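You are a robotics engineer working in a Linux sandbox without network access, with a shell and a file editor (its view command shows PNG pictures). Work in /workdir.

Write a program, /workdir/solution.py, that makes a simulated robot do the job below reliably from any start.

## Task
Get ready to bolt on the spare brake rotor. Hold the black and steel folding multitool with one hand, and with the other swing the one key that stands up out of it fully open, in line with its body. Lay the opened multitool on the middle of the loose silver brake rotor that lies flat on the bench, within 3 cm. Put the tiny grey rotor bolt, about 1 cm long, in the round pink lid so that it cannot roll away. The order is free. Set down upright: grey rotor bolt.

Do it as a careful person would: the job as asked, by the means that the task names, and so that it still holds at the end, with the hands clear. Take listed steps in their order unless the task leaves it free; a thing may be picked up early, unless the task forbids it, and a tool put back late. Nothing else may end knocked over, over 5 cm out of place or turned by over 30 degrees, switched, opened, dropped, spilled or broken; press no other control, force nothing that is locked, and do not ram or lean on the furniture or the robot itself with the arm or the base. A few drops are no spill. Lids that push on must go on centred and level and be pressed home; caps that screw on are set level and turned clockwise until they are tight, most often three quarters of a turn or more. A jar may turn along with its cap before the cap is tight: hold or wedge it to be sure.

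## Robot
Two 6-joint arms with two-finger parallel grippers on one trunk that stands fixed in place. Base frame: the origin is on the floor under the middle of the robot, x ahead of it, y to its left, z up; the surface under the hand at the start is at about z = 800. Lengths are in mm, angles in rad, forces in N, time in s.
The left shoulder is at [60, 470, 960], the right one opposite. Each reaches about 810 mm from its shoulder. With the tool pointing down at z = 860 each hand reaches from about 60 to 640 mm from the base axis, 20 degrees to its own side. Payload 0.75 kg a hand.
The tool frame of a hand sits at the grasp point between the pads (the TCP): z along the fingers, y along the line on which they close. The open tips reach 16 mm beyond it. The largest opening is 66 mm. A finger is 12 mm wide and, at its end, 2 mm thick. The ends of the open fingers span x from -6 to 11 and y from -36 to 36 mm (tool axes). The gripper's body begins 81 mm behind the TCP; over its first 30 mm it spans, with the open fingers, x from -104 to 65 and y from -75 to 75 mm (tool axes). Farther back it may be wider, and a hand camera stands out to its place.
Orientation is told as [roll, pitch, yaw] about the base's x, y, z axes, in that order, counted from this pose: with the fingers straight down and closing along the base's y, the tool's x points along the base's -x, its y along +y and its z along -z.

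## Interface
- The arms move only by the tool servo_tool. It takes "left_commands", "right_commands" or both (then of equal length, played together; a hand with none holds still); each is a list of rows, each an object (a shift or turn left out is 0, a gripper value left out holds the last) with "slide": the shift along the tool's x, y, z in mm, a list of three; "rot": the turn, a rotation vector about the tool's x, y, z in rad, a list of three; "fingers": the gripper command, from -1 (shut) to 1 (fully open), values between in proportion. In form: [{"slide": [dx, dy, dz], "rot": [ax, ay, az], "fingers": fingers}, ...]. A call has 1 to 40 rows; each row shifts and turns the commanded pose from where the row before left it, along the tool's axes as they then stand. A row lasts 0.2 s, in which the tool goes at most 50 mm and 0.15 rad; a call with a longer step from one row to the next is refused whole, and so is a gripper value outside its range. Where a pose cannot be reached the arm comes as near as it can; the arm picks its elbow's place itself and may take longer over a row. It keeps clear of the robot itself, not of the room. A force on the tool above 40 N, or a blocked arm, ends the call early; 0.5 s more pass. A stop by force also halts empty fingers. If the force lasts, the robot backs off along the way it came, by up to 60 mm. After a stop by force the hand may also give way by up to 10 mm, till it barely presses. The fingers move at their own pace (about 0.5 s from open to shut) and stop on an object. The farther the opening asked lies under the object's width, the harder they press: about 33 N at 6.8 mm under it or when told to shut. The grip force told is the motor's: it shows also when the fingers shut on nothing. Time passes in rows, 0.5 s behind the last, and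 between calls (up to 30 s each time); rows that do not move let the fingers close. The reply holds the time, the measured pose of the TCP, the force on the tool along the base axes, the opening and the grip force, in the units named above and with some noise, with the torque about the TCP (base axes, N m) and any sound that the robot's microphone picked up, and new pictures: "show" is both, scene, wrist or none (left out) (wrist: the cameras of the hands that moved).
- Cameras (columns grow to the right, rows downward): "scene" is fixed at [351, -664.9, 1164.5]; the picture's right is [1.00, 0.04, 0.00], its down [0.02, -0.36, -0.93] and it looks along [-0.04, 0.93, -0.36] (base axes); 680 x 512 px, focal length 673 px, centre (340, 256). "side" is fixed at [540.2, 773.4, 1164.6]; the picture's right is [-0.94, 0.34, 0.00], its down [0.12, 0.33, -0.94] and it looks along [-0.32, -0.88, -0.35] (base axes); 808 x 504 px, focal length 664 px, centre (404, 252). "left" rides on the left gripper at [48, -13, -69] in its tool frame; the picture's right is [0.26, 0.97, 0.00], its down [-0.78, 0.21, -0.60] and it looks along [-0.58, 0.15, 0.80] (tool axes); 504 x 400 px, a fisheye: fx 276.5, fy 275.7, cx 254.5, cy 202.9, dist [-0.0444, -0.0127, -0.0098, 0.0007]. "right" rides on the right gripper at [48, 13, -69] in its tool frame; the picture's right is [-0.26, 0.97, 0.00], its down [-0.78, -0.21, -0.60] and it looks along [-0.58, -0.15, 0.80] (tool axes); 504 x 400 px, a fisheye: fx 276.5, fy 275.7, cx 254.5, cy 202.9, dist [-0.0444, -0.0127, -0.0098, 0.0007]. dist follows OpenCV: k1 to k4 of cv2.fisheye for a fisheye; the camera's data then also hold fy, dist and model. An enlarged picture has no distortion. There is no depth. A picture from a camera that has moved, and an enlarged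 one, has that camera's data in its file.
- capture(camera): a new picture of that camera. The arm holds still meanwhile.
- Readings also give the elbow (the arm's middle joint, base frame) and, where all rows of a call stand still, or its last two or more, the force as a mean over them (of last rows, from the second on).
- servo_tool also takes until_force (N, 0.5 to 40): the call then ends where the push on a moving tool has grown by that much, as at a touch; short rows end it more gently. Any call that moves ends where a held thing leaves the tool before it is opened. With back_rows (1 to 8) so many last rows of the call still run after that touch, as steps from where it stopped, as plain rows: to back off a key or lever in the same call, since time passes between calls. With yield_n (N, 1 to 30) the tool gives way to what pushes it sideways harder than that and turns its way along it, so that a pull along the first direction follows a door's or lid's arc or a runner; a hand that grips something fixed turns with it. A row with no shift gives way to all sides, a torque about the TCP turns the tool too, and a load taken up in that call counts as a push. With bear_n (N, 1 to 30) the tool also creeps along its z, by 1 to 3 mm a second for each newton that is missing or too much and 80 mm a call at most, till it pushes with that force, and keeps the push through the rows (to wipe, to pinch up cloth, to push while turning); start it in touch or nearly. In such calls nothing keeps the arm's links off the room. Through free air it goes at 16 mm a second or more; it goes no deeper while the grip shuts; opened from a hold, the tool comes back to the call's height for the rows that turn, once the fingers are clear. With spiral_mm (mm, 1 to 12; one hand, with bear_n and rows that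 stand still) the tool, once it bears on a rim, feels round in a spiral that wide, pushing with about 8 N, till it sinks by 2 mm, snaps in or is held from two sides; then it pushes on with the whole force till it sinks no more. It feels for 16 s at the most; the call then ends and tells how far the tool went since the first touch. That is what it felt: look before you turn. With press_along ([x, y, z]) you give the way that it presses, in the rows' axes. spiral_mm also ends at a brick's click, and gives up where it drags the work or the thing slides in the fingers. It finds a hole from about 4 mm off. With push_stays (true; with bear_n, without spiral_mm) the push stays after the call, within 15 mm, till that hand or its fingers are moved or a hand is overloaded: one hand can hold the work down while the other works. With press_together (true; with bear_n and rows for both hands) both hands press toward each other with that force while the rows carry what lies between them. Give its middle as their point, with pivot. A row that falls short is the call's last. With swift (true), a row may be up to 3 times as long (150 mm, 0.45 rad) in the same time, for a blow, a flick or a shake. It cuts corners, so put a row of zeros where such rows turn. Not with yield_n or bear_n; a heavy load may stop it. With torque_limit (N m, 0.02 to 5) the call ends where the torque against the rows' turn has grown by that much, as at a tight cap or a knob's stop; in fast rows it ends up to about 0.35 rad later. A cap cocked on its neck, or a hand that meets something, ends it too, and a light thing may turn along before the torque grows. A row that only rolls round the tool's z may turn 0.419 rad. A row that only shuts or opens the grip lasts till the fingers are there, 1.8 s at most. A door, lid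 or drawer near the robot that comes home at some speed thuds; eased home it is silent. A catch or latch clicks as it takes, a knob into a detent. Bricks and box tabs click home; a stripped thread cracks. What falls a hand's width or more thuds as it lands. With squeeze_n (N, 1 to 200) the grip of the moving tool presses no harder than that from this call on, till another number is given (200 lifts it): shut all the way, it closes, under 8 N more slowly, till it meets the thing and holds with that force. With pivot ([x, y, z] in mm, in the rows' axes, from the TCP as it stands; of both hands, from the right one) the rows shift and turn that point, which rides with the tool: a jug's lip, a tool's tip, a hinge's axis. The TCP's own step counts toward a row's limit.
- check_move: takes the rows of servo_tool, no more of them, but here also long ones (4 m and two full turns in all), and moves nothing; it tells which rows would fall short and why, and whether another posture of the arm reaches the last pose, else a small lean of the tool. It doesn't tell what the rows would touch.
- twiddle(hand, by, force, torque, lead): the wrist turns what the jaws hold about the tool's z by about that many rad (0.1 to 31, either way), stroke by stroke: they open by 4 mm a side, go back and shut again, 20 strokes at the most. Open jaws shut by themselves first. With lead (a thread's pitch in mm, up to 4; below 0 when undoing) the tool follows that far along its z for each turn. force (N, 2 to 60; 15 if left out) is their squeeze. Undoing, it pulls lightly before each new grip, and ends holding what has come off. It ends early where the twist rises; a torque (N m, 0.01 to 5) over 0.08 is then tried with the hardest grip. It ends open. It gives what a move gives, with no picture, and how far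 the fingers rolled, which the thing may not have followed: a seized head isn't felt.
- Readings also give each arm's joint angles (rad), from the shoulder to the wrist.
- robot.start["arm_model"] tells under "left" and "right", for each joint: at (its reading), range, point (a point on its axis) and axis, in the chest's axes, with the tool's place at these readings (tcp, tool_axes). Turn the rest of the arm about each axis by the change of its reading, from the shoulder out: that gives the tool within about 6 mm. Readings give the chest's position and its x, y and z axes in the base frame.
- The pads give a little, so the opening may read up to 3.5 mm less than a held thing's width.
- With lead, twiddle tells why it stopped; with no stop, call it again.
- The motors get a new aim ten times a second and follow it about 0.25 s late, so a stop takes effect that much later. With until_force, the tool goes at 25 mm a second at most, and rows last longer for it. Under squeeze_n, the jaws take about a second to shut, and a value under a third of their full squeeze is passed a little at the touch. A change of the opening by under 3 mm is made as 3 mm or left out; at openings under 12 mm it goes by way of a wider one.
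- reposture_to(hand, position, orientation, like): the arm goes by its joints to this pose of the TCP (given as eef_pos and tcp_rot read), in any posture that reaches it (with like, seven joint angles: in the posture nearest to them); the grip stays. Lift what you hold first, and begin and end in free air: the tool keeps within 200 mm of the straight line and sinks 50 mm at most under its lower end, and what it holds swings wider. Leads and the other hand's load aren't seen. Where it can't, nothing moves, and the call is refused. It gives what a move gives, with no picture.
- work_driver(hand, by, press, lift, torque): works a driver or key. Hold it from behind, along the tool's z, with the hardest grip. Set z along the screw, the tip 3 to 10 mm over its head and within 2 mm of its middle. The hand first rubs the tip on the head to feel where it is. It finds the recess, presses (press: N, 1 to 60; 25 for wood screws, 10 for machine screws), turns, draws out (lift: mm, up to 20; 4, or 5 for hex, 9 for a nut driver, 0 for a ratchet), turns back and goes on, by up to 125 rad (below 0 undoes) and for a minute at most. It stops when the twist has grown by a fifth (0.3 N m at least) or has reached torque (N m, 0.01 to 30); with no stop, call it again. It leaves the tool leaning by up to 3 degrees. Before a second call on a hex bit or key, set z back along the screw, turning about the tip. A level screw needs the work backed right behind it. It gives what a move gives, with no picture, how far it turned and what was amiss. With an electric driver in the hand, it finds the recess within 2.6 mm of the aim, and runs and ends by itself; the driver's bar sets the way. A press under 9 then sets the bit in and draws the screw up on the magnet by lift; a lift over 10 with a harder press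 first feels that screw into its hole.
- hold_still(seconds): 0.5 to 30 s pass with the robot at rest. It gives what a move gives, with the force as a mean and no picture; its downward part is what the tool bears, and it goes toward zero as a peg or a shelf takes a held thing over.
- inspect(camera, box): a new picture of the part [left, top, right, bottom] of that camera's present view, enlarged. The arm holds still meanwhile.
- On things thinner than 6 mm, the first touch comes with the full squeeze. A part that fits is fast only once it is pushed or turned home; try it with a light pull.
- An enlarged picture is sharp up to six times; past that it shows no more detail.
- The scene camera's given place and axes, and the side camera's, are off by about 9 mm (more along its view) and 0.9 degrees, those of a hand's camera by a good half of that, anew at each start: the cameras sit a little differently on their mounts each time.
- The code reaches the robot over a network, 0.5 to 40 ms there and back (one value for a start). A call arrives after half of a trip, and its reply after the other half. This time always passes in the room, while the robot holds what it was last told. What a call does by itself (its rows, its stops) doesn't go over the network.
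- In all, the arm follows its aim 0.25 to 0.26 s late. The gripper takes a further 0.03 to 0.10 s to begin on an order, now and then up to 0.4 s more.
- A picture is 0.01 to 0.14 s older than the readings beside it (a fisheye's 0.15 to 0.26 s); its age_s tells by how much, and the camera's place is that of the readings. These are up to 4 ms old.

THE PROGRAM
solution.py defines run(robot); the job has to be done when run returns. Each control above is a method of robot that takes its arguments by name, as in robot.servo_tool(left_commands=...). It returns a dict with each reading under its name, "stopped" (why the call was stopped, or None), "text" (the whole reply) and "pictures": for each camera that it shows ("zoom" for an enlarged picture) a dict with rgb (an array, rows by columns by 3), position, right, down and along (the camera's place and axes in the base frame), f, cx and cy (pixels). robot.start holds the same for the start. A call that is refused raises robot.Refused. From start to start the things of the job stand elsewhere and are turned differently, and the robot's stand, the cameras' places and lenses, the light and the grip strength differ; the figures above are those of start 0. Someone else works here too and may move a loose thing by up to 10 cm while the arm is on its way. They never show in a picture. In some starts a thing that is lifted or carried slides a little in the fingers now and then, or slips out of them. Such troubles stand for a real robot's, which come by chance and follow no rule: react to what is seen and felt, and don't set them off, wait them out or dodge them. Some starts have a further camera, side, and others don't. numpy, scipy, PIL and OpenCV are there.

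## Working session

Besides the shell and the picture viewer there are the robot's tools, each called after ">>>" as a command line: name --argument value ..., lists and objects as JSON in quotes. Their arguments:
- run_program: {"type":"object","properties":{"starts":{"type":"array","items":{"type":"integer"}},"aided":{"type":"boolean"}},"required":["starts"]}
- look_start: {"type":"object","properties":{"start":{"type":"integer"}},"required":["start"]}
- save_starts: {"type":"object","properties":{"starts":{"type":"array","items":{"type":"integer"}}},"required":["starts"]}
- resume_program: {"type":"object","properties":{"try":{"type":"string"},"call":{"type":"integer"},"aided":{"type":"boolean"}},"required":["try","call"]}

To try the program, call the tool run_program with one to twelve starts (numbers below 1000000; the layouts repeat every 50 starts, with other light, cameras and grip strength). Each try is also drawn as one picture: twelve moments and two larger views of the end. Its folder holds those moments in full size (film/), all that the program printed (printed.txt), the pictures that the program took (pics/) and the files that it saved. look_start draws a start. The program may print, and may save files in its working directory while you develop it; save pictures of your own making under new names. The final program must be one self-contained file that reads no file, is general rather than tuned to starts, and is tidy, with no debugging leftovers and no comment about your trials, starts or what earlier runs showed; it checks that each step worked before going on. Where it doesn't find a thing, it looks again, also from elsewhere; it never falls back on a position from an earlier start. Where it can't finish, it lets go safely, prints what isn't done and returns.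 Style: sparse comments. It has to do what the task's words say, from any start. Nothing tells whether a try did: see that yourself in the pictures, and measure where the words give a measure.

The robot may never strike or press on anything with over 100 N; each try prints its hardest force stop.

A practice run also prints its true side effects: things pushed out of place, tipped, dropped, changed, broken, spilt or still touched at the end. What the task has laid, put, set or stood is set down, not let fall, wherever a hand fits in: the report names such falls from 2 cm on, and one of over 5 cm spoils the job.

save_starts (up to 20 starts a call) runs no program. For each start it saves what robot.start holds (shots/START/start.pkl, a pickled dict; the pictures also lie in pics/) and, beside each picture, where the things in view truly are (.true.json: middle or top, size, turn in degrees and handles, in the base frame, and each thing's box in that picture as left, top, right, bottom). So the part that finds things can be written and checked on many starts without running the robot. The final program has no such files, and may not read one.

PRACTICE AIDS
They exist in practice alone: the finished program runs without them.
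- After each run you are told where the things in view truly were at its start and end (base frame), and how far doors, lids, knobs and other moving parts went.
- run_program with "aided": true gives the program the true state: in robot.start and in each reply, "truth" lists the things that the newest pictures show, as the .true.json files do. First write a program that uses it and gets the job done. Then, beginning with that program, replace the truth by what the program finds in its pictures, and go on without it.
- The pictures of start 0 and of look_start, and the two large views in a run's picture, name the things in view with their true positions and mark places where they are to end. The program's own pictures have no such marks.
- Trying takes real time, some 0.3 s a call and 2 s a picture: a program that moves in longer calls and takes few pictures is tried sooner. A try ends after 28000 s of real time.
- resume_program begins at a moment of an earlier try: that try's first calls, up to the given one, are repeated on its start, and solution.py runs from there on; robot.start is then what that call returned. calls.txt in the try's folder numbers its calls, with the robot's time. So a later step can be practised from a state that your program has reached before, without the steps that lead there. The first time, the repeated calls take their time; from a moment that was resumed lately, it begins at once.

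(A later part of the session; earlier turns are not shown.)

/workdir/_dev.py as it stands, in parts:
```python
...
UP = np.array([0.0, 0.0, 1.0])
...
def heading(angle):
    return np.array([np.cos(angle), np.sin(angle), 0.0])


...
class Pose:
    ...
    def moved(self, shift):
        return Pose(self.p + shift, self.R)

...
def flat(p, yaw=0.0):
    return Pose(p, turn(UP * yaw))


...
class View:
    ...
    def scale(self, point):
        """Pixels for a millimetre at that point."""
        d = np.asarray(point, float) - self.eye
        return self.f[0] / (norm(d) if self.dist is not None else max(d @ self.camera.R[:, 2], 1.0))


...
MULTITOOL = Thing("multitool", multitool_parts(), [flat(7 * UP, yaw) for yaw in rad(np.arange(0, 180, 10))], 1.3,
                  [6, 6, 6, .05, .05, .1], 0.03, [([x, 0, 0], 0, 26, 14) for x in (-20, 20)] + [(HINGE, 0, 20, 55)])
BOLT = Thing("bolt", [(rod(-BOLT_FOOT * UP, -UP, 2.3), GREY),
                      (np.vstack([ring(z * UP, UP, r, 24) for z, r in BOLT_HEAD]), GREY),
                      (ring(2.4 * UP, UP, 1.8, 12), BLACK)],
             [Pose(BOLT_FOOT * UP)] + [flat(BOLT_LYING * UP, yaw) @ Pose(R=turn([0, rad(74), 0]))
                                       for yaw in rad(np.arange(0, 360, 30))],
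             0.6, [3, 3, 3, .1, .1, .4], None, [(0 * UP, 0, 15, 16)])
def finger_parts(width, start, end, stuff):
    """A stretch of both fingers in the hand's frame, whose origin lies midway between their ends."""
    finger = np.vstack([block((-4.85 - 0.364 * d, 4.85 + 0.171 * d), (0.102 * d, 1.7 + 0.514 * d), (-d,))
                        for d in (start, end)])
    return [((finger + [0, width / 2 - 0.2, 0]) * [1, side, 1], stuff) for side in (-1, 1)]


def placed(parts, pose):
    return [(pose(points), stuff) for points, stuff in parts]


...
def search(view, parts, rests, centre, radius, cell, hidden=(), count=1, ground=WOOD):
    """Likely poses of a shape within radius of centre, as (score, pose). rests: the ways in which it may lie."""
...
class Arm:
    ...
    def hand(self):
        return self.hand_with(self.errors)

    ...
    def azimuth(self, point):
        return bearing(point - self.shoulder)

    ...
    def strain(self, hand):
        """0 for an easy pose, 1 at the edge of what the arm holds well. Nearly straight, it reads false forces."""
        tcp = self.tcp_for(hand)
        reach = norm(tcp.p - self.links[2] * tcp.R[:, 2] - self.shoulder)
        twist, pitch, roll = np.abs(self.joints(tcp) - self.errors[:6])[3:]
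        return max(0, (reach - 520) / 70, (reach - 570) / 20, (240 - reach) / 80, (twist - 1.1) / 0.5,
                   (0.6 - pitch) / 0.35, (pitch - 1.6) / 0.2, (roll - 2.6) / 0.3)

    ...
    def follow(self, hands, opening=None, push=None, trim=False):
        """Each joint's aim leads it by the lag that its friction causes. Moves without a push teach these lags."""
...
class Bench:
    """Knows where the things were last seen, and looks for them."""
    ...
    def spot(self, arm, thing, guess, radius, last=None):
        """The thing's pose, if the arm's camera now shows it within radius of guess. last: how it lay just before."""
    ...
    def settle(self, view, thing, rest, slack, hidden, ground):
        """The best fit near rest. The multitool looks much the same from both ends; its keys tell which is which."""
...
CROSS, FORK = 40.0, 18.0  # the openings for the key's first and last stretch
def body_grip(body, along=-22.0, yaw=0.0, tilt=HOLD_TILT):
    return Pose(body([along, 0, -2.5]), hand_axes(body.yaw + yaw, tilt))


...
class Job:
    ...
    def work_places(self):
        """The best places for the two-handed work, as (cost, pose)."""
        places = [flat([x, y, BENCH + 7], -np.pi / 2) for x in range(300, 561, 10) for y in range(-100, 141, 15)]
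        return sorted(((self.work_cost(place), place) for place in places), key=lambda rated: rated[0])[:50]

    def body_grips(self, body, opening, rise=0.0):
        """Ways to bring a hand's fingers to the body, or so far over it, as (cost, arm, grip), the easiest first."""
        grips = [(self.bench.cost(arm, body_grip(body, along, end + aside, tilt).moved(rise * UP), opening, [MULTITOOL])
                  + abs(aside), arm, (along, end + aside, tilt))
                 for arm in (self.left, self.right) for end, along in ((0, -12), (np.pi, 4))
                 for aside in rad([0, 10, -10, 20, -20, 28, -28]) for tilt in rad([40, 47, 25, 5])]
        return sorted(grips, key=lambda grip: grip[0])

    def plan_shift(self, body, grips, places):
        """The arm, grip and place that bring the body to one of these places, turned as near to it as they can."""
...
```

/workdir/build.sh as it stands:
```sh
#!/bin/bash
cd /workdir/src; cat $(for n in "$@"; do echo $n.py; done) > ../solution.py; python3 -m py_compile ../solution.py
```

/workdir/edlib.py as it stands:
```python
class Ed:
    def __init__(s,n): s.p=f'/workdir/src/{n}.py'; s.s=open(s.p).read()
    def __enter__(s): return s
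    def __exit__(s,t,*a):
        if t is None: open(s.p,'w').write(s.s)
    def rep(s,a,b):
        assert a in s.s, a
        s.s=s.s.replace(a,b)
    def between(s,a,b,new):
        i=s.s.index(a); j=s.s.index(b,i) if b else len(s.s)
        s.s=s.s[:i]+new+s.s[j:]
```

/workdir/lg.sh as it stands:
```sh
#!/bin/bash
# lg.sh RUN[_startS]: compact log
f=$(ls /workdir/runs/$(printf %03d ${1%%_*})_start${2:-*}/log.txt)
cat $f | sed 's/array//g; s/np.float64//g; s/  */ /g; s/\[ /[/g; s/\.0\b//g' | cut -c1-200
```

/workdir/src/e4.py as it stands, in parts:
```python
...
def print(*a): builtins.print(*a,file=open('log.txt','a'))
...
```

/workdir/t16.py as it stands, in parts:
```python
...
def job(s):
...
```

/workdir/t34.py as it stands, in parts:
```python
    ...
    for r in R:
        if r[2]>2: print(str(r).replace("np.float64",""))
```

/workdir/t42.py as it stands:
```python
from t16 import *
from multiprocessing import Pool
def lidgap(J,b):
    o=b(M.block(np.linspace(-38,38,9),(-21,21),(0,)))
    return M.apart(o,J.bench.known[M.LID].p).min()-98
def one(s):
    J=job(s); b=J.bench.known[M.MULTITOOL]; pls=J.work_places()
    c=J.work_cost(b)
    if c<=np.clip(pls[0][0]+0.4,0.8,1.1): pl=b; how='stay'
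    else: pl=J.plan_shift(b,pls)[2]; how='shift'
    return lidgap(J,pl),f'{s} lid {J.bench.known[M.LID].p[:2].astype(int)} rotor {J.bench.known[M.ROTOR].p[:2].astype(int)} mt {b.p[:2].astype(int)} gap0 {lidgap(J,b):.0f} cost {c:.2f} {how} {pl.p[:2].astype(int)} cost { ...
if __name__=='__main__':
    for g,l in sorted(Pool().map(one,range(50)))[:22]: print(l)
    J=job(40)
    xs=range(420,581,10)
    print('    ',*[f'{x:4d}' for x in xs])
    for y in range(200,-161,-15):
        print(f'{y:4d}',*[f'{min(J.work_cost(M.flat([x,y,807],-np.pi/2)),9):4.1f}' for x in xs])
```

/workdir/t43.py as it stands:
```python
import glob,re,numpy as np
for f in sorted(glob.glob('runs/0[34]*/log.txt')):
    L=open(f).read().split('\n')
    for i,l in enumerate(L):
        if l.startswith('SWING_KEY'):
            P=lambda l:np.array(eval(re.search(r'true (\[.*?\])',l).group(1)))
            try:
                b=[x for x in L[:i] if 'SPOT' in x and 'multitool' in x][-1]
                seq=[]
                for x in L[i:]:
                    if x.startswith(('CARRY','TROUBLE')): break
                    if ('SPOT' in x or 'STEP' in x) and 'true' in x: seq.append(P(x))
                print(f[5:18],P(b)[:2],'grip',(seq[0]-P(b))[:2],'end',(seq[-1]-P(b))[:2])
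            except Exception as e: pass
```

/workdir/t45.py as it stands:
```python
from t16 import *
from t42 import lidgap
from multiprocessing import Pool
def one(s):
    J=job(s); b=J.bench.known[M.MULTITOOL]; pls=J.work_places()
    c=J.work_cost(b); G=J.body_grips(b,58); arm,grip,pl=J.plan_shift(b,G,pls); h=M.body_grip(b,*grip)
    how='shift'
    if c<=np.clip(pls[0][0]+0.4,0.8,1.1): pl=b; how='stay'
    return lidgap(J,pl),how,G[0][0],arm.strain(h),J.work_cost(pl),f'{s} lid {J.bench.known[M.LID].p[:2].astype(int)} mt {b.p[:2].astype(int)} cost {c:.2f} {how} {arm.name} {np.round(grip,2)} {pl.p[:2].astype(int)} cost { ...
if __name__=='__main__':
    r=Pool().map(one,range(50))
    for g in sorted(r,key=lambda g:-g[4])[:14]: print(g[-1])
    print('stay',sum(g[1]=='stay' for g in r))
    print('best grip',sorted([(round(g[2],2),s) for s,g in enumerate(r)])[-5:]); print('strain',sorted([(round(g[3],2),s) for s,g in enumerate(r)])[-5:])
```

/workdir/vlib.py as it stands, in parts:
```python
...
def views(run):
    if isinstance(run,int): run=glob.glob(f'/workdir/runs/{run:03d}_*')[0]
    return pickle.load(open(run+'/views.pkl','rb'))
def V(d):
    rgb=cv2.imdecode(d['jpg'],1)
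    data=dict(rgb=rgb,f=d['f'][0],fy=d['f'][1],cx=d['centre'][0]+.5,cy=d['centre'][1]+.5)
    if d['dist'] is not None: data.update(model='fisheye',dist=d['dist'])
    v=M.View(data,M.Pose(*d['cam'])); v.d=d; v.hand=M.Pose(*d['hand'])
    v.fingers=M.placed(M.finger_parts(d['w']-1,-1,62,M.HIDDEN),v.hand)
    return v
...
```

View /workdir/v/a.png

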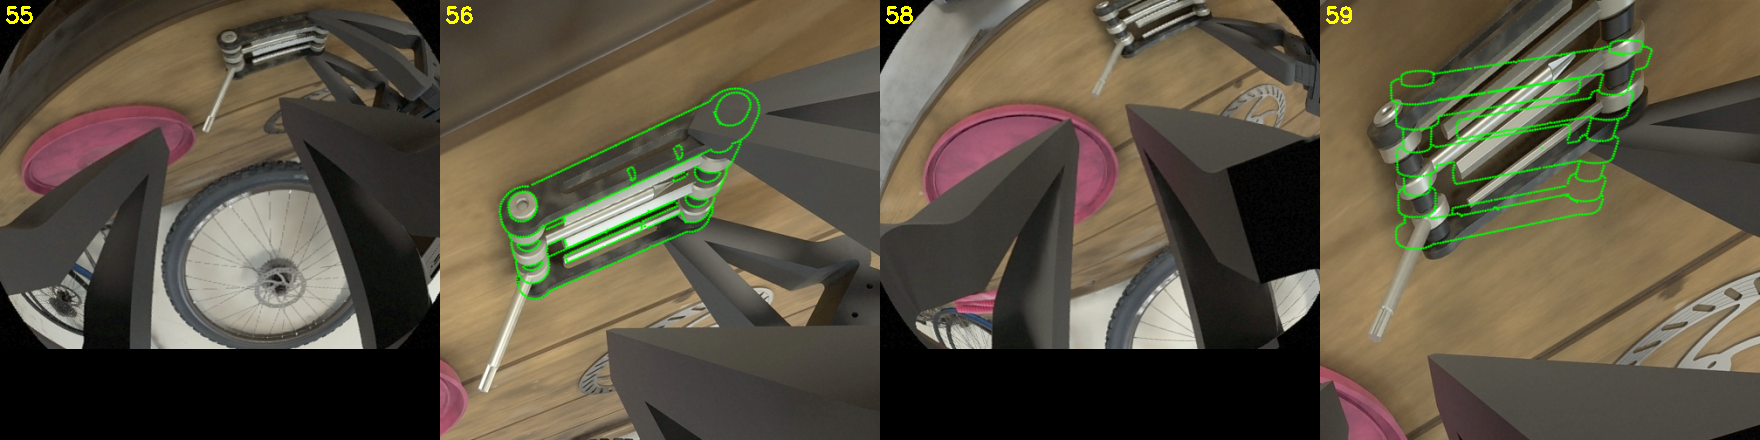

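```bash
cd /workdir && cat > t49.py <<'E'
from vlib import *
vs=views('runs/047_start284'); B=M.Bench.__new__(M.Bench); B.known={}; B.key_seen=False
last=M.flat([341.6,122,807],np.radians(-91)); c=np.array([341.6,122,800])
w=V(vs[58]); z=V(vs[59])
for name,extra in (('no mask',[]),('mask',M.placed(M.finger_parts(38,-1,62,M.HIDDEN),M.body_grip(M.flat([339.5,122,807],-np.pi/2))))):
    h=w.fingers+extra
    for kind,rests,r in (('all',M.MULTITOOL.rests,30),('same',[last.moved(-c)],12)):
        s,p=M.search(w,M.MULTITOOL.parts,rests,c,r,1.3,h,1)[0]
        q,sh=B.settle(z,M.MULTITOOL,p,z.scale(p.p)*4,h,M.WOOD)
        print(name,kind,f'{s:.2f}',p.p,round(np.degrees(p.yaw)),f'-> {sh:.2f}',q.p,round(np.degrees(q.yaw)))
E
python3 t49.py
cat > t46.py <<'E'
from t16 import *
rad=np.radians
for s in (40,5,34,14,28):
    J=job(s); B=J.bench; print('layout',s,B.known[M.LID].p,B.known[M.ROTOR].p)
    pl=J.work_places(); near=[x for x in pl if x[1].p[0]<420][:2]; far=[x for x in pl if x[1].p[0]>420][:3]
    for c,b in near+far:
        print('  ',b.p[:2],'work',round(c,2),'left',round(J.left.strain(M.body_grip(b)),2),'right',[round(float(J.right.strain(p(b,rad(a)))),2) for p,a in ((M.key_cross,70),(M.key_cross,125),(M.key_fork,125),(M.key_fork,180))])
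E
python3 t46.py
```

```text
no mask all 0.28 [340.3 120.7 807. ] 90 -> 0.65 [341.66 122.5  806.49] -91
no mask same 0.32 [341.6 122.  807. ] -91 -> 0.62 [341.21 122.29 807.47] -91
mask all 0.28 [352.  115.5 807. ] 60 -> 0.16 [352.87 115.96 803.86] 66
mask same 0.29 [341.6 120.7 807. ] -91 -> 0.65 [341.22 122.28 807.43] -91
layout 40 [405. -30. 800.] [407. 257. 800.]
   [320. 140.] work 0.74 left 0.74 right [0.73, 0.23, 0.71, 0.25]
   [310. 140.] work 0.82 left 0.82 right [0.7, 0.2, 0.67, 0.19]
   [550. -10.] work 0.89 left 0.89 right [0.25, 0.05, 0.71, 0.81]
   [550.   5.] work 0.93 left 0.77 right [0.42, 0.03, 0.86, 0.93]
   [550. -25.] work 1.01 left 1.01 right [0.09, 0.14, 0.57, 0.69]
layout 5 [395. -47. 800.] [487. 255. 800.]
   [320. 140.] work 0.74 left 0.74 right [0.73, 0.23, 0.71, 0.25]
   [330. 140.] work 0.76 left 0.67 right [0.76, 0.26, 0.76, 0.31]
   [540. -10.] work 0.76 left 0.76 right [0.16, 0.05, 0.61, 0.69]
   [540.   5.] work 0.81 left 0.65 right [0.32, 0.0, 0.75, 0.81]
   [540. -25.] work 0.88 left 0.88 right [0.0, 0.13, 0.46, 0.56]
layout 34 [401. -53. 800.] [532. 200. 800.]
   [330. 125.] work 0.7 left 0.69 right [0.55, 0.05, 0.56, 0.12]
   [320. 140.] work 0.74 left 0.74 right [0.73, 0.22, 0.71, 0.25]
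   [540.   5.] work 0.81 left 0.65 right [0.32, 0.0, 0.75, 0.81]
   [550. -10.] work 0.89 left 0.89 right [0.25, 0.05, 0.71, 0.8]
   [540. -10.] work 0.91 left 0.77 right [0.16, 0.05, 0.61, 0.69]
layout 14 [416. -80. 800.] [528. 150. 800.]
   [340. 125.] work 0.62 left 0.62 right [0.59, 0.09, 0.61, 0.19]
   [340. 110.] work 0.62 left 0.62 right [0.38, 0.0, 0.41, 0.01]
   [550. -10.] work 0.9 left 0.88 right [0.25, 0.05, 0.71, 0.8]
   [550.   5.] work 0.93 left 0.77 right [0.41, 0.02, 0.86, 0.93]
   [540.  20.] work 0.94 left 0.54 right [0.49, 0.09, 0.91, 0.94]
layout 28 [385. -17. 800.] [369. 257. 800.]
   [300. 140.] work 1.05 left 0.9 right [0.68, 0.17, 0.63, 0.13]
   [310. 140.] work 1.62 left 0.82 right [0.7, 0.2, 0.67, 0.19]
   [530. -10.] work 0.65 left 0.65 right [0.07, 0.04, 0.51, 0.57]
   [530.   5.] work 0.7 left 0.53 right [0.24, 0.0, 0.66, 0.7]
   [540. -10.] work 0.76 left 0.76 right [0.16, 0.05, 0.61, 0.69]
```

```bash
cd /workdir && cat > e.py <<'E'
from edlib import Ed
with Ed('d_job') as e:
    e.rep("""        if last and thing is BOLT:""","""        if last and len(thing.rests) > 1:""")
    e.rep("""        body = self.spot(arm, MULTITOOL, self.known[MULTITOOL].p, 30)
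""","""        body = self.spot(arm, MULTITOOL, self.known[MULTITOOL].p, 30, self.known[MULTITOOL])
""")
    e.rep("""        for push, angle in ((key_cross, 70), (key_cross, 125), (key_fork, 125), (key_fork, 180)) if cost < 1.5 else ():
            cost = max(cost, self.bench.cost(self.right, push(body, rad(angle)), FORK, [MULTITOOL]))
""","""        pushes = (key_cross, 70, 1.4), (key_cross, 125, 1), (key_fork, 125, 1), (key_fork, 180, 1)
        for push, angle, weight in pushes if cost < 1.5 else ():
            cost = max(cost, weight * self.bench.cost(self.right, push(body, rad(angle)), FORK, [MULTITOOL]))
""")
    e.rep("range(300, 561, 10) for y","range(300, 561, 5) for y")
    e.rep("key=lambda rated: rated[0])[:50]","key=lambda rated: rated[0])[:80]")
E
python3 e.py && ./build.sh a_geom b_view c_arm d_job z_spy && awk 'length>120' src/[a-d]_*.py; time python3 t45.py | sed 's/np.float64//g'; python3 t43.py | grep 255; python3 - <<'E'
from t16 import *
import time
J=job(40); t=time.process_time(); p=J.work_places(); print(time.process_time()-t); b=J.bench.known[M.MULTITOOL]; t=time.process_time(); J.plan_shift(b,J.body_grips(b,58),p); print(time.process_time()-t)
E
```

```text
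5 lid [395 -47] mt [565  18] cost 1.72 shift left [-12.     0.35   0.82] [525  35] cost 0.91 best 0.75 gap 20
40 lid [405 -30] mt [572  18] cost 2.02 shift left [-12.     0.35   0.82] [545   5] cost 0.87 best 0.83 gap 21
34 lid [401 -53] mt [ 576 -134] cost 5.34 shift right [4.   2.97 0.7 ] [325 125] cost 0.75 best 0.75 gap 52
45 lid [ 348 -107] mt [522  18] cost 0.72 stay left [-12.     0.17   0.82] [522  18] cost 0.72 best 0.16 gap 78
28 lid [385 -17] mt [538 152] cost 6.50 shift left [-12.     0.     0.82] [530   5] cost 0.70 best 0.65 gap 26
14 lid [416 -80] mt [591 -39] cost 3.10 shift right [4.   2.65 0.82] [330 110] cost 0.69 best 0.59 gap 67
22 lid [ 344 -189] mt [522 -26] cost 0.68 stay right [4.   2.97 0.82] [522 -26] cost 0.68 best 0.10 gap 103
2 lid [318 -65] mt [470 -66] cost 0.64 stay right [4.   3.14 0.7 ] [470 -66] cost 0.64 best 0.16 gap 33
15 lid [390 -94] mt [ 570 -142] cost 5.37 shift right [4.   3.14 0.82] [525 -10] cost 0.59 best 0.53 gap 25
29 lid [378 -46] mt [563 -10] cost 1.15 shift right [4.   2.79 0.82] [525 -10] cost 0.59 best 0.59 gap 28
44 lid [ 318 -156] mt [487 -59] cost 0.57 stay right [4.   3.14 0.7 ] [487 -59] cost 0.57 best 0.10 gap 61
12 lid [ 322 -107] mt [514   9] cost 0.55 stay left [-12.     0.     0.82] [514   9] cost 0.55 best 0.13 gap 90
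21 lid [ 391 -100] mt [569   2] cost 1.42 shift left [-12.     0.35   0.82] [515   5] cost 0.53 best 0.53 gap 25
42 lid [ 377 -110] mt [565 -50] cost 2.33 shift right [4.   2.79 0.82] [515 -10] cost 0.47 best 0.35 gap 34
stay 9
best grip [((0.62), 5), ((0.71), 40), ((0.73), 29), ((0.8), 21), ((0.81), 14)]
strain [((0.3), 12), ((0.32), 14), ((0.36), 40), ((0.38), 29), ((0.45), 21)]
047_start255/ [528.  35.] grip [1. 0.] end [-7.  6.]
0.479110719
0.2743373199999999
real	0m32.847s
user	0m56.535s
sys	0m0.356s
```

```bash
cd /workdir && for s in 255 278; do ./lg.sh 47 $s | sed -n '/^SWING_KEY/,/^CARRY/p' | grep -e ' l t' -e 'SPOT' -e STEP -e '^STROKE' | sed 's/ err \[[^]]*\] \[[^]]*\] lag.*//; s/(//g; s/)//g; s/ tilt 0//; s/behind \[[^]]*\]//' | cut -c1-130; echo; done
```

```text
 SPOT right multitool [519.7, 27.3, 807. ], -87, 0 true [529, 35, 808] yaw -88 key 70
 #139 l t218 n5 at [520.9 53.5 805.6] err [1.5 -0.4 -0.9] F [20 -14 8] w 38.4
 SPOT right multitool [519. , 28.5, 807. ], -87, 0 true [528, 37, 807] yaw -88 key 70
STROKE #142 t224 [519. 28.5 807. ] key_cross 1.22 2.27 0.21
 STEP  push [0.2 -4.9 0.7] true [528, 37, 807] yaw -88 key 82 Fl [12 -9 8]
 STEP  push [0.8 -5.4 1.8] true [527, 37, 807] yaw -88 key 90.3 Fl [11 -10 8]
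 STEP  push [1.4 -7.1 1.6] true [526, 36, 807] yaw -88 key 97.1 Fl [10 -9 8]
 STEP  push [2.2 -9.5 -0. ] true [526, 36, 807] yaw -88 key 121 Fl [9 -10 8]
 STEP  push [-1.2 -4.5 -2.9] true [526, 36, 807] yaw -88 key 125.9 Fl [7 -7 9]
 #150 l t236 n3 at [517.8 52.9 805.1] err [-0. -0.2 -0. ] F [12 -7 -1] w 38.4
 SPOT right multitool [515.4, 27.8, 807. ], -88, 0 true [524, 36, 807] yaw -89 key 126.1
 #157 l t244 n5 at [516.1 55.8 805. ] err [2.2 -1.5 -1.8] F [20 -13 7] w 38.4
 SPOT right multitool [516.4, 31.7, 807. ], -89, 0 true [523, 39, 807] yaw -89 key 126.1
 SPOT right multitool [515. , 30.9, 807. ], -89, 0 true [522, 39, 807] yaw -89 key 126.1
STROKE #167 t258 [515. 30.9 807. ] key_fork 2.2 3.25 0.16
 STEP  push [0.1 -3.5 -3.5] true [522, 40, 807] yaw -89 key 127 Fl [7 -7 8]
 STEP  push [1.7 -4.7 -6.9] true [522, 40, 807] yaw -89 key 150.7 Fl [7 -7 8]
 STEP  push [2.8 -3. -5.9] true [522, 40, 807] yaw -89 key 157.2 Fl [7 -7 8]
 STEP  push [3.2 -1.9 -5.4] true [522, 40, 807] yaw -89 key 159.5 Fl [7 -7 8]
 STEP  push [2. -1.3 -7.2] true [522, 40, 807] yaw -89 key 167.9 Fl [6 -7 8]
 STEP  push [0.9 -0.1 -9.2] true [522, 40, 807] yaw -89 key 180 Fl [6 -7 8]
 STEP  push [-0.3 0.7 -9.9] true [522, 40, 807] yaw -89 key 180 Fl [6 -6 8]
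 STEP  push [-1.5 0.4 -12.5] true [522, 40, 807] yaw -89 key 180 Fl [4 -5 9]
 #178 l t274 n3 at [515. 57.6 805.1] err [0.3 -0.2 -0.4] F [18 -10 0] w 38.4
 SPOT right multitool [512.4, 33.1, 807. ], -88, 0 true [521, 41, 807] yaw -89 key 180

 SPOT right multitool [531.5, 4.4, 807. ], -89, 0 true [530, 11, 808] yaw -89 key 70
 #212 l t310 n5 at [530.6 27.4 804.9] err [1. 0.3 -0.3] F [3 -5 9] w 38.6
 SPOT right multitool [531.1, 4.9, 807. ], -89, 0 true [530, 12, 807] yaw -89 key 70
STROKE #215 t316 [531.1 4.9 807. ] key_cross 1.22 2.27 0.21
 STEP  push [0.1 -5. 0.7] true [528, 10, 807] yaw -89 key 73.1 Fl [3 -5 8]
 STEP  push [1.4 -8.4 -1. ] true [528, 10, 807] yaw -89 key 87.3 Fl [3 -6 9]
 STEP  push [2.8 -10. -4.2] true [527, 9, 807] yaw -89 key 98.6 Fl [3 -7 9]
 STEP  push [4.4 -9.9 -8. ] true [527, 9, 807] yaw -89 key 108.2 Fl [3 -7 8]
 STEP  push [5.9 -9.4 -11.5] true [527, 9, 807] yaw -89 key 130.2 Fl [2 -8 10]
 #223 l t327 n3 at [527.5 24.7 804.8] err [-0.1 0.1 0.1] F [-1 1 1] w 38.6
 SPOT right multitool [527.9, 2. , 807. ], -90, 0 true [527, 9, 808] yaw -90 key 130.5
 #230 l t335 n5 at [527.1 25.4 804.6] err [0.9 -0.4 -0.1] F [0 -4 8] w 38.6
 SPOT right multitool [529.3, 4.1, 807. ], -90, 0 true [526, 10, 807] yaw -90 key 130.5
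 SPOT right multitool [528.2, 4.6, 807. ], -90, 0 true [526, 10, 807] yaw -90 key 130.5
STROKE #239 t348 [528.2 4.6 807. ] key_fork 2.29 3.25 0.16
 STEP  push [0. -3.2 -3.8] true [526, 10, 807] yaw -90 key 132.8 Fl [2 -4 8]
 STEP  push [1.1 -3.4 -6.9] true [526, 10, 807] yaw -90 key 139 Fl [2 -5 9]
 STEP  push [2.3 -4. -10.1] true [526, 10, 807] yaw -90 key 156.9 Fl [2 -3 8]
 STEP  push [3.5 -3.5 -11.2] true [526, 10, 807] yaw -90 key 169.5 Fl [2 -4 8]
 STEP  push [4.8 -2.7 -11.4] true [526, 10, 807] yaw -90 key 179 Fl [2 -4 8]
 STEP  push [5.7 -2. -11.7] true [526, 10, 807] yaw -89 key 180 Fl [2 -3 9]
 STEP  push [6. -3.2 -14.5] true [526, 10, 807] yaw -89 key 180 Fl [2 -3 8]
 STEP  push [6. -4.2 -17.6] true [526, 10, 807] yaw -89 key 180 Fl [4 -3 8]
 #250 l t365 n3 at [526.3 26.6 804.6] err [-0.1 -0.1 0.1] F [8 -4 1] w 38.6
 SPOT right multitool [526.9, 2.9, 807. ], -90, 0 true [526, 10, 807] yaw -89 key 180
```

```bash
cd /workdir && cat > e.py <<'E'
from edlib import Ed
with Ed('d_job') as e:
    e.rep("""            brace = bench.known[MULTITOOL].R @ [-5 * np.sin(angle), 0, -14]
            holder.follow([holder.hand] * 3, push=brace)
""","""            brace = 4 * np.sin(angle) * heading(holder.azimuth(holder.hand.p) + np.pi / 2)  # the way it yields most
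            holder.follow([holder.hand] * 3, push=brace - 14 * UP)
""")
    e.rep("rating = sum(max(cost, 0.25) ** 2 for cost in (here, there, work)) + 0.4 * abs(short)","rating = np.maximum([here, there, work], 0.25) ** 2 @ [1, 1, 2] + 0.4 * abs(short)")
E
python3 e.py && ./build.sh a_geom b_view c_arm d_job z_spy && awk 'length>120' src/[a-d]_*.py; python3 t45.py | sed 's/np.float64//g' | head -8
```

```text
40 lid [405 -30] mt [572  18] cost 2.02 shift left [-12.     0.35   0.82] [545   5] cost 0.87 best 0.83 gap 21
5 lid [395 -47] mt [565  18] cost 1.72 shift left [-12.     0.35   0.82] [535   5] cost 0.75 best 0.75 gap 22
34 lid [401 -53] mt [ 576 -134] cost 5.34 shift right [4.   2.97 0.7 ] [325 125] cost 0.75 best 0.75 gap 52
45 lid [ 348 -107] mt [522  18] cost 0.72 stay left [-12.     0.17   0.82] [522  18] cost 0.72 best 0.16 gap 78
22 lid [ 344 -189] mt [522 -26] cost 0.68 stay right [4.   2.97 0.82] [522 -26] cost 0.68 best 0.10 gap 103
14 lid [416 -80] mt [591 -39] cost 3.10 shift right [4.   2.65 0.82] [335 110] cost 0.66 best 0.59 gap 65
28 lid [385 -17] mt [538 152] cost 6.50 shift left [-12.     0.     0.82] [530 -10] cost 0.65 best 0.65 gap 26
2 lid [318 -65] mt [470 -66] cost 0.64 stay right [4.   3.14 0.7 ] [470 -66] cost 0.64 best 0.16 gap 33
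```

>>> resume_program --try "044_start240" --call 169 --aided true

```text
start 240: the program ran to its end; ended at 803 s after 334 calls; force stops 4, the hardest at 40 N; side effects: none; picture: runs/048_start240/film.png
truly, at the start (base frame, mm): folding multitool middle [572.0, 18.0, 807.0], turned -90.0 degrees; star key middle [580.0, -8.0, 821.0], turned to 70.0 degrees (shut 0.0, open 180.0); slotted brake rotor middle [407.0, 257.0, 801.0], turned 130.0 degrees; spare bolt middle [597.0, -89.0, 805.0], turned 166.0 degrees; pink lid top [405.0, -30.0, 802.0], turned 7.0 degrees; pink tub lid middle [405.0, -30.0, 806.0], turned 7.0 degrees; four millimetre key middle [564.0, 33.0, 807.0], turned to -0.0 degrees (shut 0.0, open 180.0); five millimetre key middle [575.0, 30.0, 807.0], turned to -0.0 degrees (shut 0.0, open 180.0); three millimetre key middle [558.0, -1.0, 807.0], turned to -0.0 degrees (shut 0.0, open 180.0); thinnest hex key middle [586.0, 39.0, 807.0], turned to -0.0 degrees (shut 0.0, open 180.0); cross-head key middle [569.0, 0.0, 807.0], turned to -0.0 degrees (shut 0.0, open 180.0)
truly, at the end (base frame, mm): folding multitool middle [410.0, 264.0, 809.0], turned -88.0 degrees; star key middle [419.0, 219.0, 809.0], turned to 180.0 degrees (shut 0.0, open 180.0); slotted brake rotor middle [408.0, 257.0, 801.0], turned 130.0 degrees; spare bolt middle [392.0, -47.0, 807.0], turned 170.0 degrees; pink lid top [405.0, -30.0, 802.0], turned 7.0 degrees; four millimetre key middle [401.0, 279.0, 809.0], turned to -0.0 degrees (shut 0.0, open 180.0); five millimetre key middle [412.0, 277.0, 809.0], turned to -0.0 degrees (shut 0.0, open 180.0); thinnest hex key middle [423.0, 286.0, 809.0], turned to -0.0 degrees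 (shut 0.0, open 180.0); three millimetre key middle [397.0, 245.0, 809.0], turned to -0.0 degrees (shut 0.0, open 180.0); cross-head key middle [407.0, 247.0, 809.0], turned to -0.0 degrees (shut 0.0, open 180.0); pink rag middle [674.0, -424.0, 816.0], its own corners [[675.0, -274.0, 803.0], [653.0, -524.0, 803.0], [655.0, -567.0, 806.0], [787.0, -359.0, 808.0]], 38% lying open; pink tub lid middle [405.0, -30.0, 806.0], turned 7.0 degrees
truly, parts that move: star key turns from 0 (shut) to 180 (open) degrees: 70 at the start, 70 to 180 on the way, 180 at the end; four millimetre key turns from 0 (shut) to 180 (open) degrees: -0 at the start, -0 to -0 on the way, -0 at the end; five millimetre key turns from 0 (shut) to 180 (open) degrees: -0 at the start, -0 to -0 on the way, -0 at the end; three millimetre key turns from 0 (shut) to 180 (open) degrees: -0 at the start, -0 to -0 on the way, -0 at the end; thinnest hex key turns from 0 (shut) to 180 (open) degrees: -0 at the start, -0 to -0 on the way, -0 at the end; cross-head key turns from 0 (shut) to 180 (open) degrees: -0 at the start, -0 to -0 on the way, -0 at the end; pliers handle turns from 0 (shut) to 32 (open) degrees: 0 at the start, 0 to 0 on the way, 0 at the end; mountain bike axle turns from 0 (shut) to 360 (open) degrees: -0 at the start, -0 to -0 on the way, -0 at the end
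```

>>> run_program --starts '[340,390,305,334,314]' --aided true

```text
start 340: the program ran to its end; ended at 474 s after 292 calls; force stops 0; side effects: none; picture: runs/049_start340/film.png
truly, at the start (base frame, mm): folding multitool middle [572.0, 18.0, 807.0], turned -90.0 degrees; star key middle [580.0, -8.0, 821.0], turned to 70.0 degrees (shut 0.0, open 180.0); slotted brake rotor middle [407.0, 257.0, 801.0], turned 130.0 degrees; spare bolt middle [597.0, -89.0, 805.0], turned 166.0 degrees; pink lid top [405.0, -30.0, 802.0], turned 8.0 degrees; pink tub lid middle [405.0, -30.0, 806.0], turned 8.0 degrees; three millimetre key middle [559.0, -1.0, 807.0], turned to -0.0 degrees (shut 0.0, open 180.0); cross-head key middle [569.0, 0.0, 807.0], turned to -0.0 degrees (shut 0.0, open 180.0); four millimetre key middle [564.0, 33.0, 807.0], turned to -0.0 degrees (shut 0.0, open 180.0); five millimetre key middle [575.0, 31.0, 807.0], turned to -0.0 degrees (shut 0.0, open 180.0); thinnest hex key middle [585.0, 40.0, 807.0], turned to -0.0 degrees (shut 0.0, open 180.0); pink rag middle [674.0, -424.0, 816.0], its own corners [[675.0, -273.0, 803.0], [653.0, -524.0, 803.0], [656.0, -567.0, 806.0], [787.0, -358.0, 808.0]], 38% lying open
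truly, at the end (base frame, mm): folding multitool middle [408.0, 264.0, 809.0], turned -91.0 degrees; star key middle [415.0, 218.0, 809.0], turned to 180.0 degrees (shut 0.0, open 180.0); slotted brake rotor middle [407.0, 257.0, 801.0], turned 130.0 degrees; spare bolt middle [390.0, -48.0, 807.0], turned 168.0 degrees; pink lid top [405.0, -30.0, 802.0], turned 8.0 degrees; four millimetre key middle [400.0, 280.0, 809.0], turned to -0.0 degrees (shut 0.0, open 180.0); five millimetre key middle [411.0, 277.0, 809.0], turned to -0.0 degrees (shut 0.0, open 180.0); thinnest hex key middle [422.0, 285.0, 809.0], turned to -0.0 degrees (shut 0.0, open 180.0); three millimetre key middle [394.0, 245.0, 809.0], turned to -0.0 degrees (shut 0.0, open 180.0); cross-head key middle [405.0, 246.0, 809.0], turned to -0.0 degrees (shut 0.0, open 180.0); pink rag middle [674.0, -424.0, 816.0], its own corners [[675.0, -273.0, 803.0], [653.0, -524.0, 803.0], [656.0, -567.0, 806.0], [787.0, -358.0, 808.0]], 38% lying open; green star driver middle [430.0, 829.0, 806.0], turned -90.0 degrees; pink tub lid middle [405.0, -30.0, 806.0], turned 8.0 degrees
truly, parts that move: star key turns from 0 (shut) to 180 (open) degrees: 70 at the start, 67 to 180 on the way, 180 at the end; three millimetre key turns from 0 (shut) to 180 (open) degrees: -0 at the start, -0 to -0 on the way, -0 at the end; cross-head key turns from 0 (shut) to 180 (open) degrees: -0 at the start, -0 to -0 on the way, -0 at the end; four millimetre key turns from 0 (shut) to 180 (open) degrees: -0 at the start, -0 to -0 on the way, -0 at the end; five millimetre key turns from 0 (shut) to 180 (open) degrees: -0 at the start, -0 to -0 on the way, -0 at the end; thinnest hex key turns from 0 (shut) to 180 (open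) degrees: -0 at the start, -0 to -0 on the way, -0 at the end; pliers handle turns from 0 (shut) to 32 (open) degrees: 0 at the start, 0 to 0 on the way, 0 at the end; mountain bike axle turns from 0 (shut) to 360 (open) degrees: -0 at the start, -0 to -0 on the way, -0 at the end

start 390: the program ran to its end; ended at 466 s after 286 calls; force stops 0; side effects: none; picture: runs/049_start390/film.png
truly, at the start (base frame, mm): folding multitool middle [572.0, 18.0, 807.0], turned -90.0 degrees; star key middle [580.0, -8.0, 821.0], turned to 70.0 degrees (shut 0.0, open 180.0); slotted brake rotor middle [407.0, 257.0, 801.0], turned 130.0 degrees; spare bolt middle [597.0, -89.0, 805.0], turned 166.0 degrees; pink lid top [405.0, -30.0, 802.0], turned 8.0 degrees; pink tub lid middle [405.0, -30.0, 806.0], turned 8.0 degrees; three millimetre key middle [559.0, -1.0, 807.0], turned to -0.0 degrees (shut 0.0, open 180.0); cross-head key middle [569.0, 0.0, 807.0], turned to -0.0 degrees (shut 0.0, open 180.0); four millimetre key middle [564.0, 33.0, 807.0], turned to -0.0 degrees (shut 0.0, open 180.0); five millimetre key middle [575.0, 31.0, 807.0], turned to -0.0 degrees (shut 0.0, open 180.0); thinnest hex key middle [585.0, 40.0, 807.0], turned to -0.0 degrees (shut 0.0, open 180.0); pink rag middle [674.0, -424.0, 816.0], its own corners [[675.0, -273.0, 803.0], [653.0, -524.0, 803.0], [656.0, -567.0, 806.0], [787.0, -358.0, 808.0]], 38% lying open
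truly, at the end (base frame, mm): folding multitool middle [408.0, 265.0, 809.0], turned -79.0 degrees; star key middle [424.0, 222.0, 809.0], turned to 180.0 degrees (shut 0.0, open 180.0); slotted brake rotor middle [407.0, 257.0, 801.0], turned 130.0 degrees; spare bolt middle [391.0, -47.0, 807.0], turned 153.0 degrees; pink lid top [405.0, -30.0, 802.0], turned 8.0 degrees; four millimetre key middle [397.0, 279.0, 809.0], turned to -0.0 degrees (shut 0.0, open 180.0); thinnest hex key middle [417.0, 289.0, 809.0], turned to -0.0 degrees (shut 0.0, open 180.0); five millimetre key middle [408.0, 278.0, 809.0], turned to -0.0 degrees (shut 0.0, open 180.0); three millimetre key middle [398.0, 244.0, 809.0], turned to -0.0 degrees (shut 0.0, open 180.0); cross-head key middle [408.0, 248.0, 809.0], turned to -0.0 degrees (shut 0.0, open 180.0); pink rag middle [674.0, -424.0, 816.0], its own corners [[675.0, -273.0, 803.0], [653.0, -524.0, 803.0], [656.0, -567.0, 806.0], [787.0, -358.0, 808.0]], 38% lying open; pink tub lid middle [405.0, -30.0, 806.0], turned 8.0 degrees
truly, parts that move: star key turns from 0 (shut) to 180 (open) degrees: 70 at the start, 70 to 180 on the way, 180 at the end; three millimetre key turns from 0 (shut) to 180 (open) degrees: -0 at the start, -0 to -0 on the way, -0 at the end; cross-head key turns from 0 (shut) to 180 (open) degrees: -0 at the start, -0 to -0 on the way, -0 at the end; four millimetre key turns from 0 (shut) to 180 (open) degrees: -0 at the start, -0 to -0 on the way, -0 at the end; five millimetre key turns from 0 (shut) to 180 (open) degrees: -0 at the start, -0 to -0 on the way, -0 at the end; thinnest hex key turns from 0 (shut) to 180 (open) degrees: -0 at the start, -0 to -0 on the way, -0 at the end; pliers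 handle turns from 0 (shut) to 32 (open) degrees: 0 at the start, 0 to 0 on the way, 0 at the end

start 305: the program ran to its end; ended at 551 s after 353 calls; force stops 4, the hardest at 40 N; side effects: none; picture: runs/049_start305/film.png
truly, at the start (base frame, mm): folding multitool middle [565.0, 18.0, 807.0], turned -90.0 degrees; star key middle [573.0, -8.0, 821.0], turned to 70.0 degrees (shut 0.0, open 180.0); slotted brake rotor middle [487.0, 255.0, 801.0], turned 93.0 degrees; spare bolt middle [455.0, -227.0, 805.0], turned -68.0 degrees; pink lid top [395.0, -47.0, 802.0], turned 174.0 degrees; pink tub lid middle [395.0, -47.0, 806.0], turned 174.0 degrees; four millimetre key middle [557.0, 33.0, 807.0], turned to -0.0 degrees (shut 0.0, open 180.0); five millimetre key middle [568.0, 30.0, 807.0], turned to -0.0 degrees (shut 0.0, open 180.0); thinnest hex key middle [579.0, 39.0, 807.0], turned to -0.0 degrees (shut 0.0, open 180.0); three millimetre key middle [551.0, -1.0, 807.0], turned to -0.0 degrees (shut 0.0, open 180.0); cross-head key middle [562.0, 0.0, 807.0], turned to -0.0 degrees (shut 0.0, open 180.0)
truly, at the end (base frame, mm): folding multitool middle [488.0, 262.0, 809.0], turned -89.0 degrees; star key middle [497.0, 216.0, 809.0], turned to 180.0 degrees (shut 0.0, open 180.0); slotted brake rotor middle [487.0, 255.0, 801.0], turned 93.0 degrees; spare bolt middle [384.0, -63.0, 807.0], turned -46.0 degrees; pink lid top [395.0, -46.0, 802.0], turned 174.0 degrees; four millimetre key middle [480.0, 277.0, 809.0], turned to -0.0 degrees (shut 0.0, open 180.0); five millimetre key middle [490.0, 274.0, 809.0], turned to -0.0 degrees (shut 0.0, open 180.0); thinnest hex key middle [501.0, 284.0,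 809.0], turned to -0.0 degrees (shut 0.0, open 180.0); three millimetre key middle [475.0, 242.0, 809.0], turned to -0.0 degrees (shut 0.0, open 180.0); cross-head key middle [486.0, 244.0, 809.0], turned to -0.0 degrees (shut 0.0, open 180.0); pink rag middle [674.0, -424.0, 816.0], its own corners [[675.0, -274.0, 803.0], [653.0, -524.0, 803.0], [655.0, -567.0, 806.0], [787.0, -359.0, 808.0]], 38% lying open; pink tub lid middle [395.0, -46.0, 806.0], turned 174.0 degrees; green star driver middle [430.0, 829.0, 806.0], turned -90.0 degrees
truly, parts that move: star key turns from 0 (shut) to 180 (open) degrees: 70 at the start, 70 to 180 on the way, 180 at the end; four millimetre key turns from 0 (shut) to 180 (open) degrees: -0 at the start, -0 to -0 on the way, -0 at the end; five millimetre key turns from 0 (shut) to 180 (open) degrees: -0 at the start, -0 to -0 on the way, -0 at the end; thinnest hex key turns from 0 (shut) to 180 (open) degrees: -0 at the start, -0 to -0 on the way, -0 at the end; three millimetre key turns from 0 (shut) to 180 (open) degrees: -0 at the start, -0 to -0 on the way, -0 at the end; cross-head key turns from 0 (shut) to 180 (open) degrees: -0 at the start, -0 to -0 on the way, -0 at the end; pliers handle turns from 0 (shut) to 32 (open) degrees: 0 at the start, 0 to 0 on the way, 0 at the end

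start 334: the program ran to its end; ended at 354 s after 217 calls; force stops 0; side effects: none; picture: runs/049_start334/film.png
truly, at the start (base frame, mm): folding multitool middle [576.0, -134.0, 807.0], turned -90.0 degrees; star key middle [584.0, -160.0, 821.0], turned to 70.0 degrees (shut 0.0, open 180.0); slotted brake rotor middle [532.0, 200.0, 801.0], turned 77.0 degrees; spare bolt middle [541.0, -358.0, 805.0], turned 107.0 degrees; pink lid top [401.0, -53.0, 802.0], turned 101.0 degrees; three millimetre key middle [562.0, -153.0, 807.0], turned to -0.0 degrees (shut 0.0, open 180.0); cross-head key middle [573.0, -152.0, 807.0], turned to -0.0 degrees (shut 0.0, open 180.0); pink tub lid middle [401.0, -53.0, 806.0], turned 101.0 degrees; four millimetre key middle [568.0, -119.0, 807.0], turned to -0.0 degrees (shut 0.0, open 180.0); five millimetre key middle [579.0, -122.0, 807.0], turned to -0.0 degrees (shut 0.0, open 180.0); thinnest hex key middle [589.0, -113.0, 807.0], turned to -0.0 degrees (shut 0.0, open 180.0); pink rag middle [674.0, -474.0, 816.0], its own corners [[675.0, -324.0, 803.0], [653.0, -574.0, 803.0], [655.0, -617.0, 806.0], [787.0, -409.0, 808.0]], 38% lying open; combination pliers middle [811.0, -407.0, 805.0], turned -173.0 degrees
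truly, at the end (base frame, mm): folding multitool middle [533.0, 209.0, 809.0], turned -89.0 degrees; star key middle [542.0, 164.0, 809.0], turned to 180.0 degrees (shut 0.0, open 180.0); slotted brake rotor middle [532.0, 200.0, 801.0], turned 77.0 degrees; spare bolt middle [389.0, -67.0, 807.0], turned 145.0 degrees; pink lid top [401.0, -53.0, 802.0], turned 101.0 degrees; four millimetre key middle [525.0, 225.0, 809.0], turned to -0.0 degrees (shut 0.0, open 180.0); five millimetre key middle [536.0, 222.0, 809.0], turned to -0.0 degrees (shut 0.0, open 180.0); thinnest hex key middle [546.0, 231.0, 809.0], turned to -0.0 degrees (shut 0.0, open 180.0); three millimetre key middle [520.0, 190.0, 809.0], turned to -0.0 degrees (shut 0.0, open 180.0); cross-head key middle [531.0, 192.0, 809.0], turned to -0.0 degrees (shut 0.0, open 180.0); green star driver middle [430.0, 779.0, 806.0], turned -90.0 degrees; pink tub lid middle [401.0, -53.0, 806.0], turned 101.0 degrees
truly, parts that move: star key turns from 0 (shut) to 180 (open) degrees: 70 at the start, 70 to 180 on the way, 180 at the end; three millimetre key turns from 0 (shut) to 180 (open) degrees: -0 at the start, -0 to -0 on the way, -0 at the end; cross-head key turns from 0 (shut) to 180 (open) degrees: -0 at the start, -0 to -0 on the way, -0 at the end; four millimetre key turns from 0 (shut) to 180 (open) degrees: -0 at the start, -0 to -0 on the way, -0 at the end; five millimetre key turns from 0 (shut) to 180 (open) degrees: -0 at the start, -0 to -0 on the way, -0 at the end; thinnest hex key turns from 0 (shut) to 180 (open) degrees: -0 at the start, -0 to -0 on the way, -0 at the end; pliers handle turns from 0 (shut) to 32 (open) degrees: 0 at the start, 0 to 0 on the way, 0 at the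 end

start 314: the program ran to its end; ended at 365 s after 233 calls; force stops 0; side effects: none; picture: runs/049_start314/film.png
truly, at the start (base frame, mm): folding multitool middle [591.0, -39.0, 807.0], turned -90.0 degrees; star key middle [599.0, -65.0, 821.0], turned to 70.0 degrees (shut 0.0, open 180.0); slotted brake rotor middle [528.0, 150.0, 801.0], turned 8.0 degrees; spare bolt middle [374.0, -250.0, 805.0], turned 33.0 degrees; pink lid top [416.0, -80.0, 802.0], turned 2.0 degrees; pink tub lid middle [416.0, -80.0, 806.0], turned 2.0 degrees; four millimetre key middle [583.0, -24.0, 807.0], turned to -0.0 degrees (shut 0.0, open 180.0); three millimetre key middle [577.0, -58.0, 807.0], turned to -0.0 degrees (shut 0.0, open 180.0); five millimetre key middle [594.0, -27.0, 807.0], turned to -0.0 degrees (shut 0.0, open 180.0); thinnest hex key middle [604.0, -18.0, 807.0], turned to -0.0 degrees (shut 0.0, open 180.0); cross-head key middle [588.0, -57.0, 807.0], turned to -0.0 degrees (shut 0.0, open 180.0)
truly, at the end (base frame, mm): folding multitool middle [529.0, 157.0, 809.0], turned -85.0 degrees; star key middle [541.0, 112.0, 809.0], turned to 180.0 degrees (shut 0.0, open 180.0); slotted brake rotor middle [528.0, 150.0, 801.0], turned 8.0 degrees; spare bolt middle [402.0, -97.0, 807.0], turned 45.0 degrees; pink lid top [416.0, -80.0, 802.0], turned 2.0 degrees; four millimetre key middle [519.0, 172.0, 809.0], turned to -0.0 degrees (shut 0.0, open 180.0); five millimetre key middle [530.0, 170.0, 809.0], turned to -0.0 degrees (shut 0.0, open 180.0); thinnest hex key middle [540.0, 180.0, 809.0], turned to -0.0 degrees (shut 0.0, open 180.0); three millimetre key middle [517.0, 137.0, 809.0], turned to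 -0.0 degrees (shut 0.0, open 180.0); green star driver middle [430.0, 779.0, 806.0], turned -90.0 degrees; cross-head key middle [528.0, 139.0, 809.0], turned to -0.0 degrees (shut 0.0, open 180.0); pink tub lid middle [416.0, -80.0, 806.0], turned 2.0 degrees; pink rag middle [674.0, -474.0, 816.0], its own corners [[675.0, -324.0, 803.0], [653.0, -574.0, 803.0], [655.0, -617.0, 806.0], [787.0, -409.0, 808.0]], 38% lying open
truly, parts that move: star key turns from 0 (shut) to 180 (open) degrees: 70 at the start, 70 to 180 on the way, 180 at the end; four millimetre key turns from 0 (shut) to 180 (open) degrees: -0 at the start, -0 to -0 on the way, -0 at the end; three millimetre key turns from 0 (shut) to 180 (open) degrees: -0 at the start, -0 to -0 on the way, -0 at the end; five millimetre key turns from 0 (shut) to 180 (open) degrees: -0 at the start, -0 to -0 on the way, -0 at the end; thinnest hex key turns from 0 (shut) to 180 (open) degrees: -0 at the start, -0 to -0 on the way, -0 at the end; cross-head key turns from 0 (shut) to 180 (open) degrees: -0 at the start, -0 to -0 on the way, -0 at the end; pliers handle turns from 0 (shut) to 32 (open) degrees: 0 at the start, 0 to 0 on the way, 0 at the end
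```

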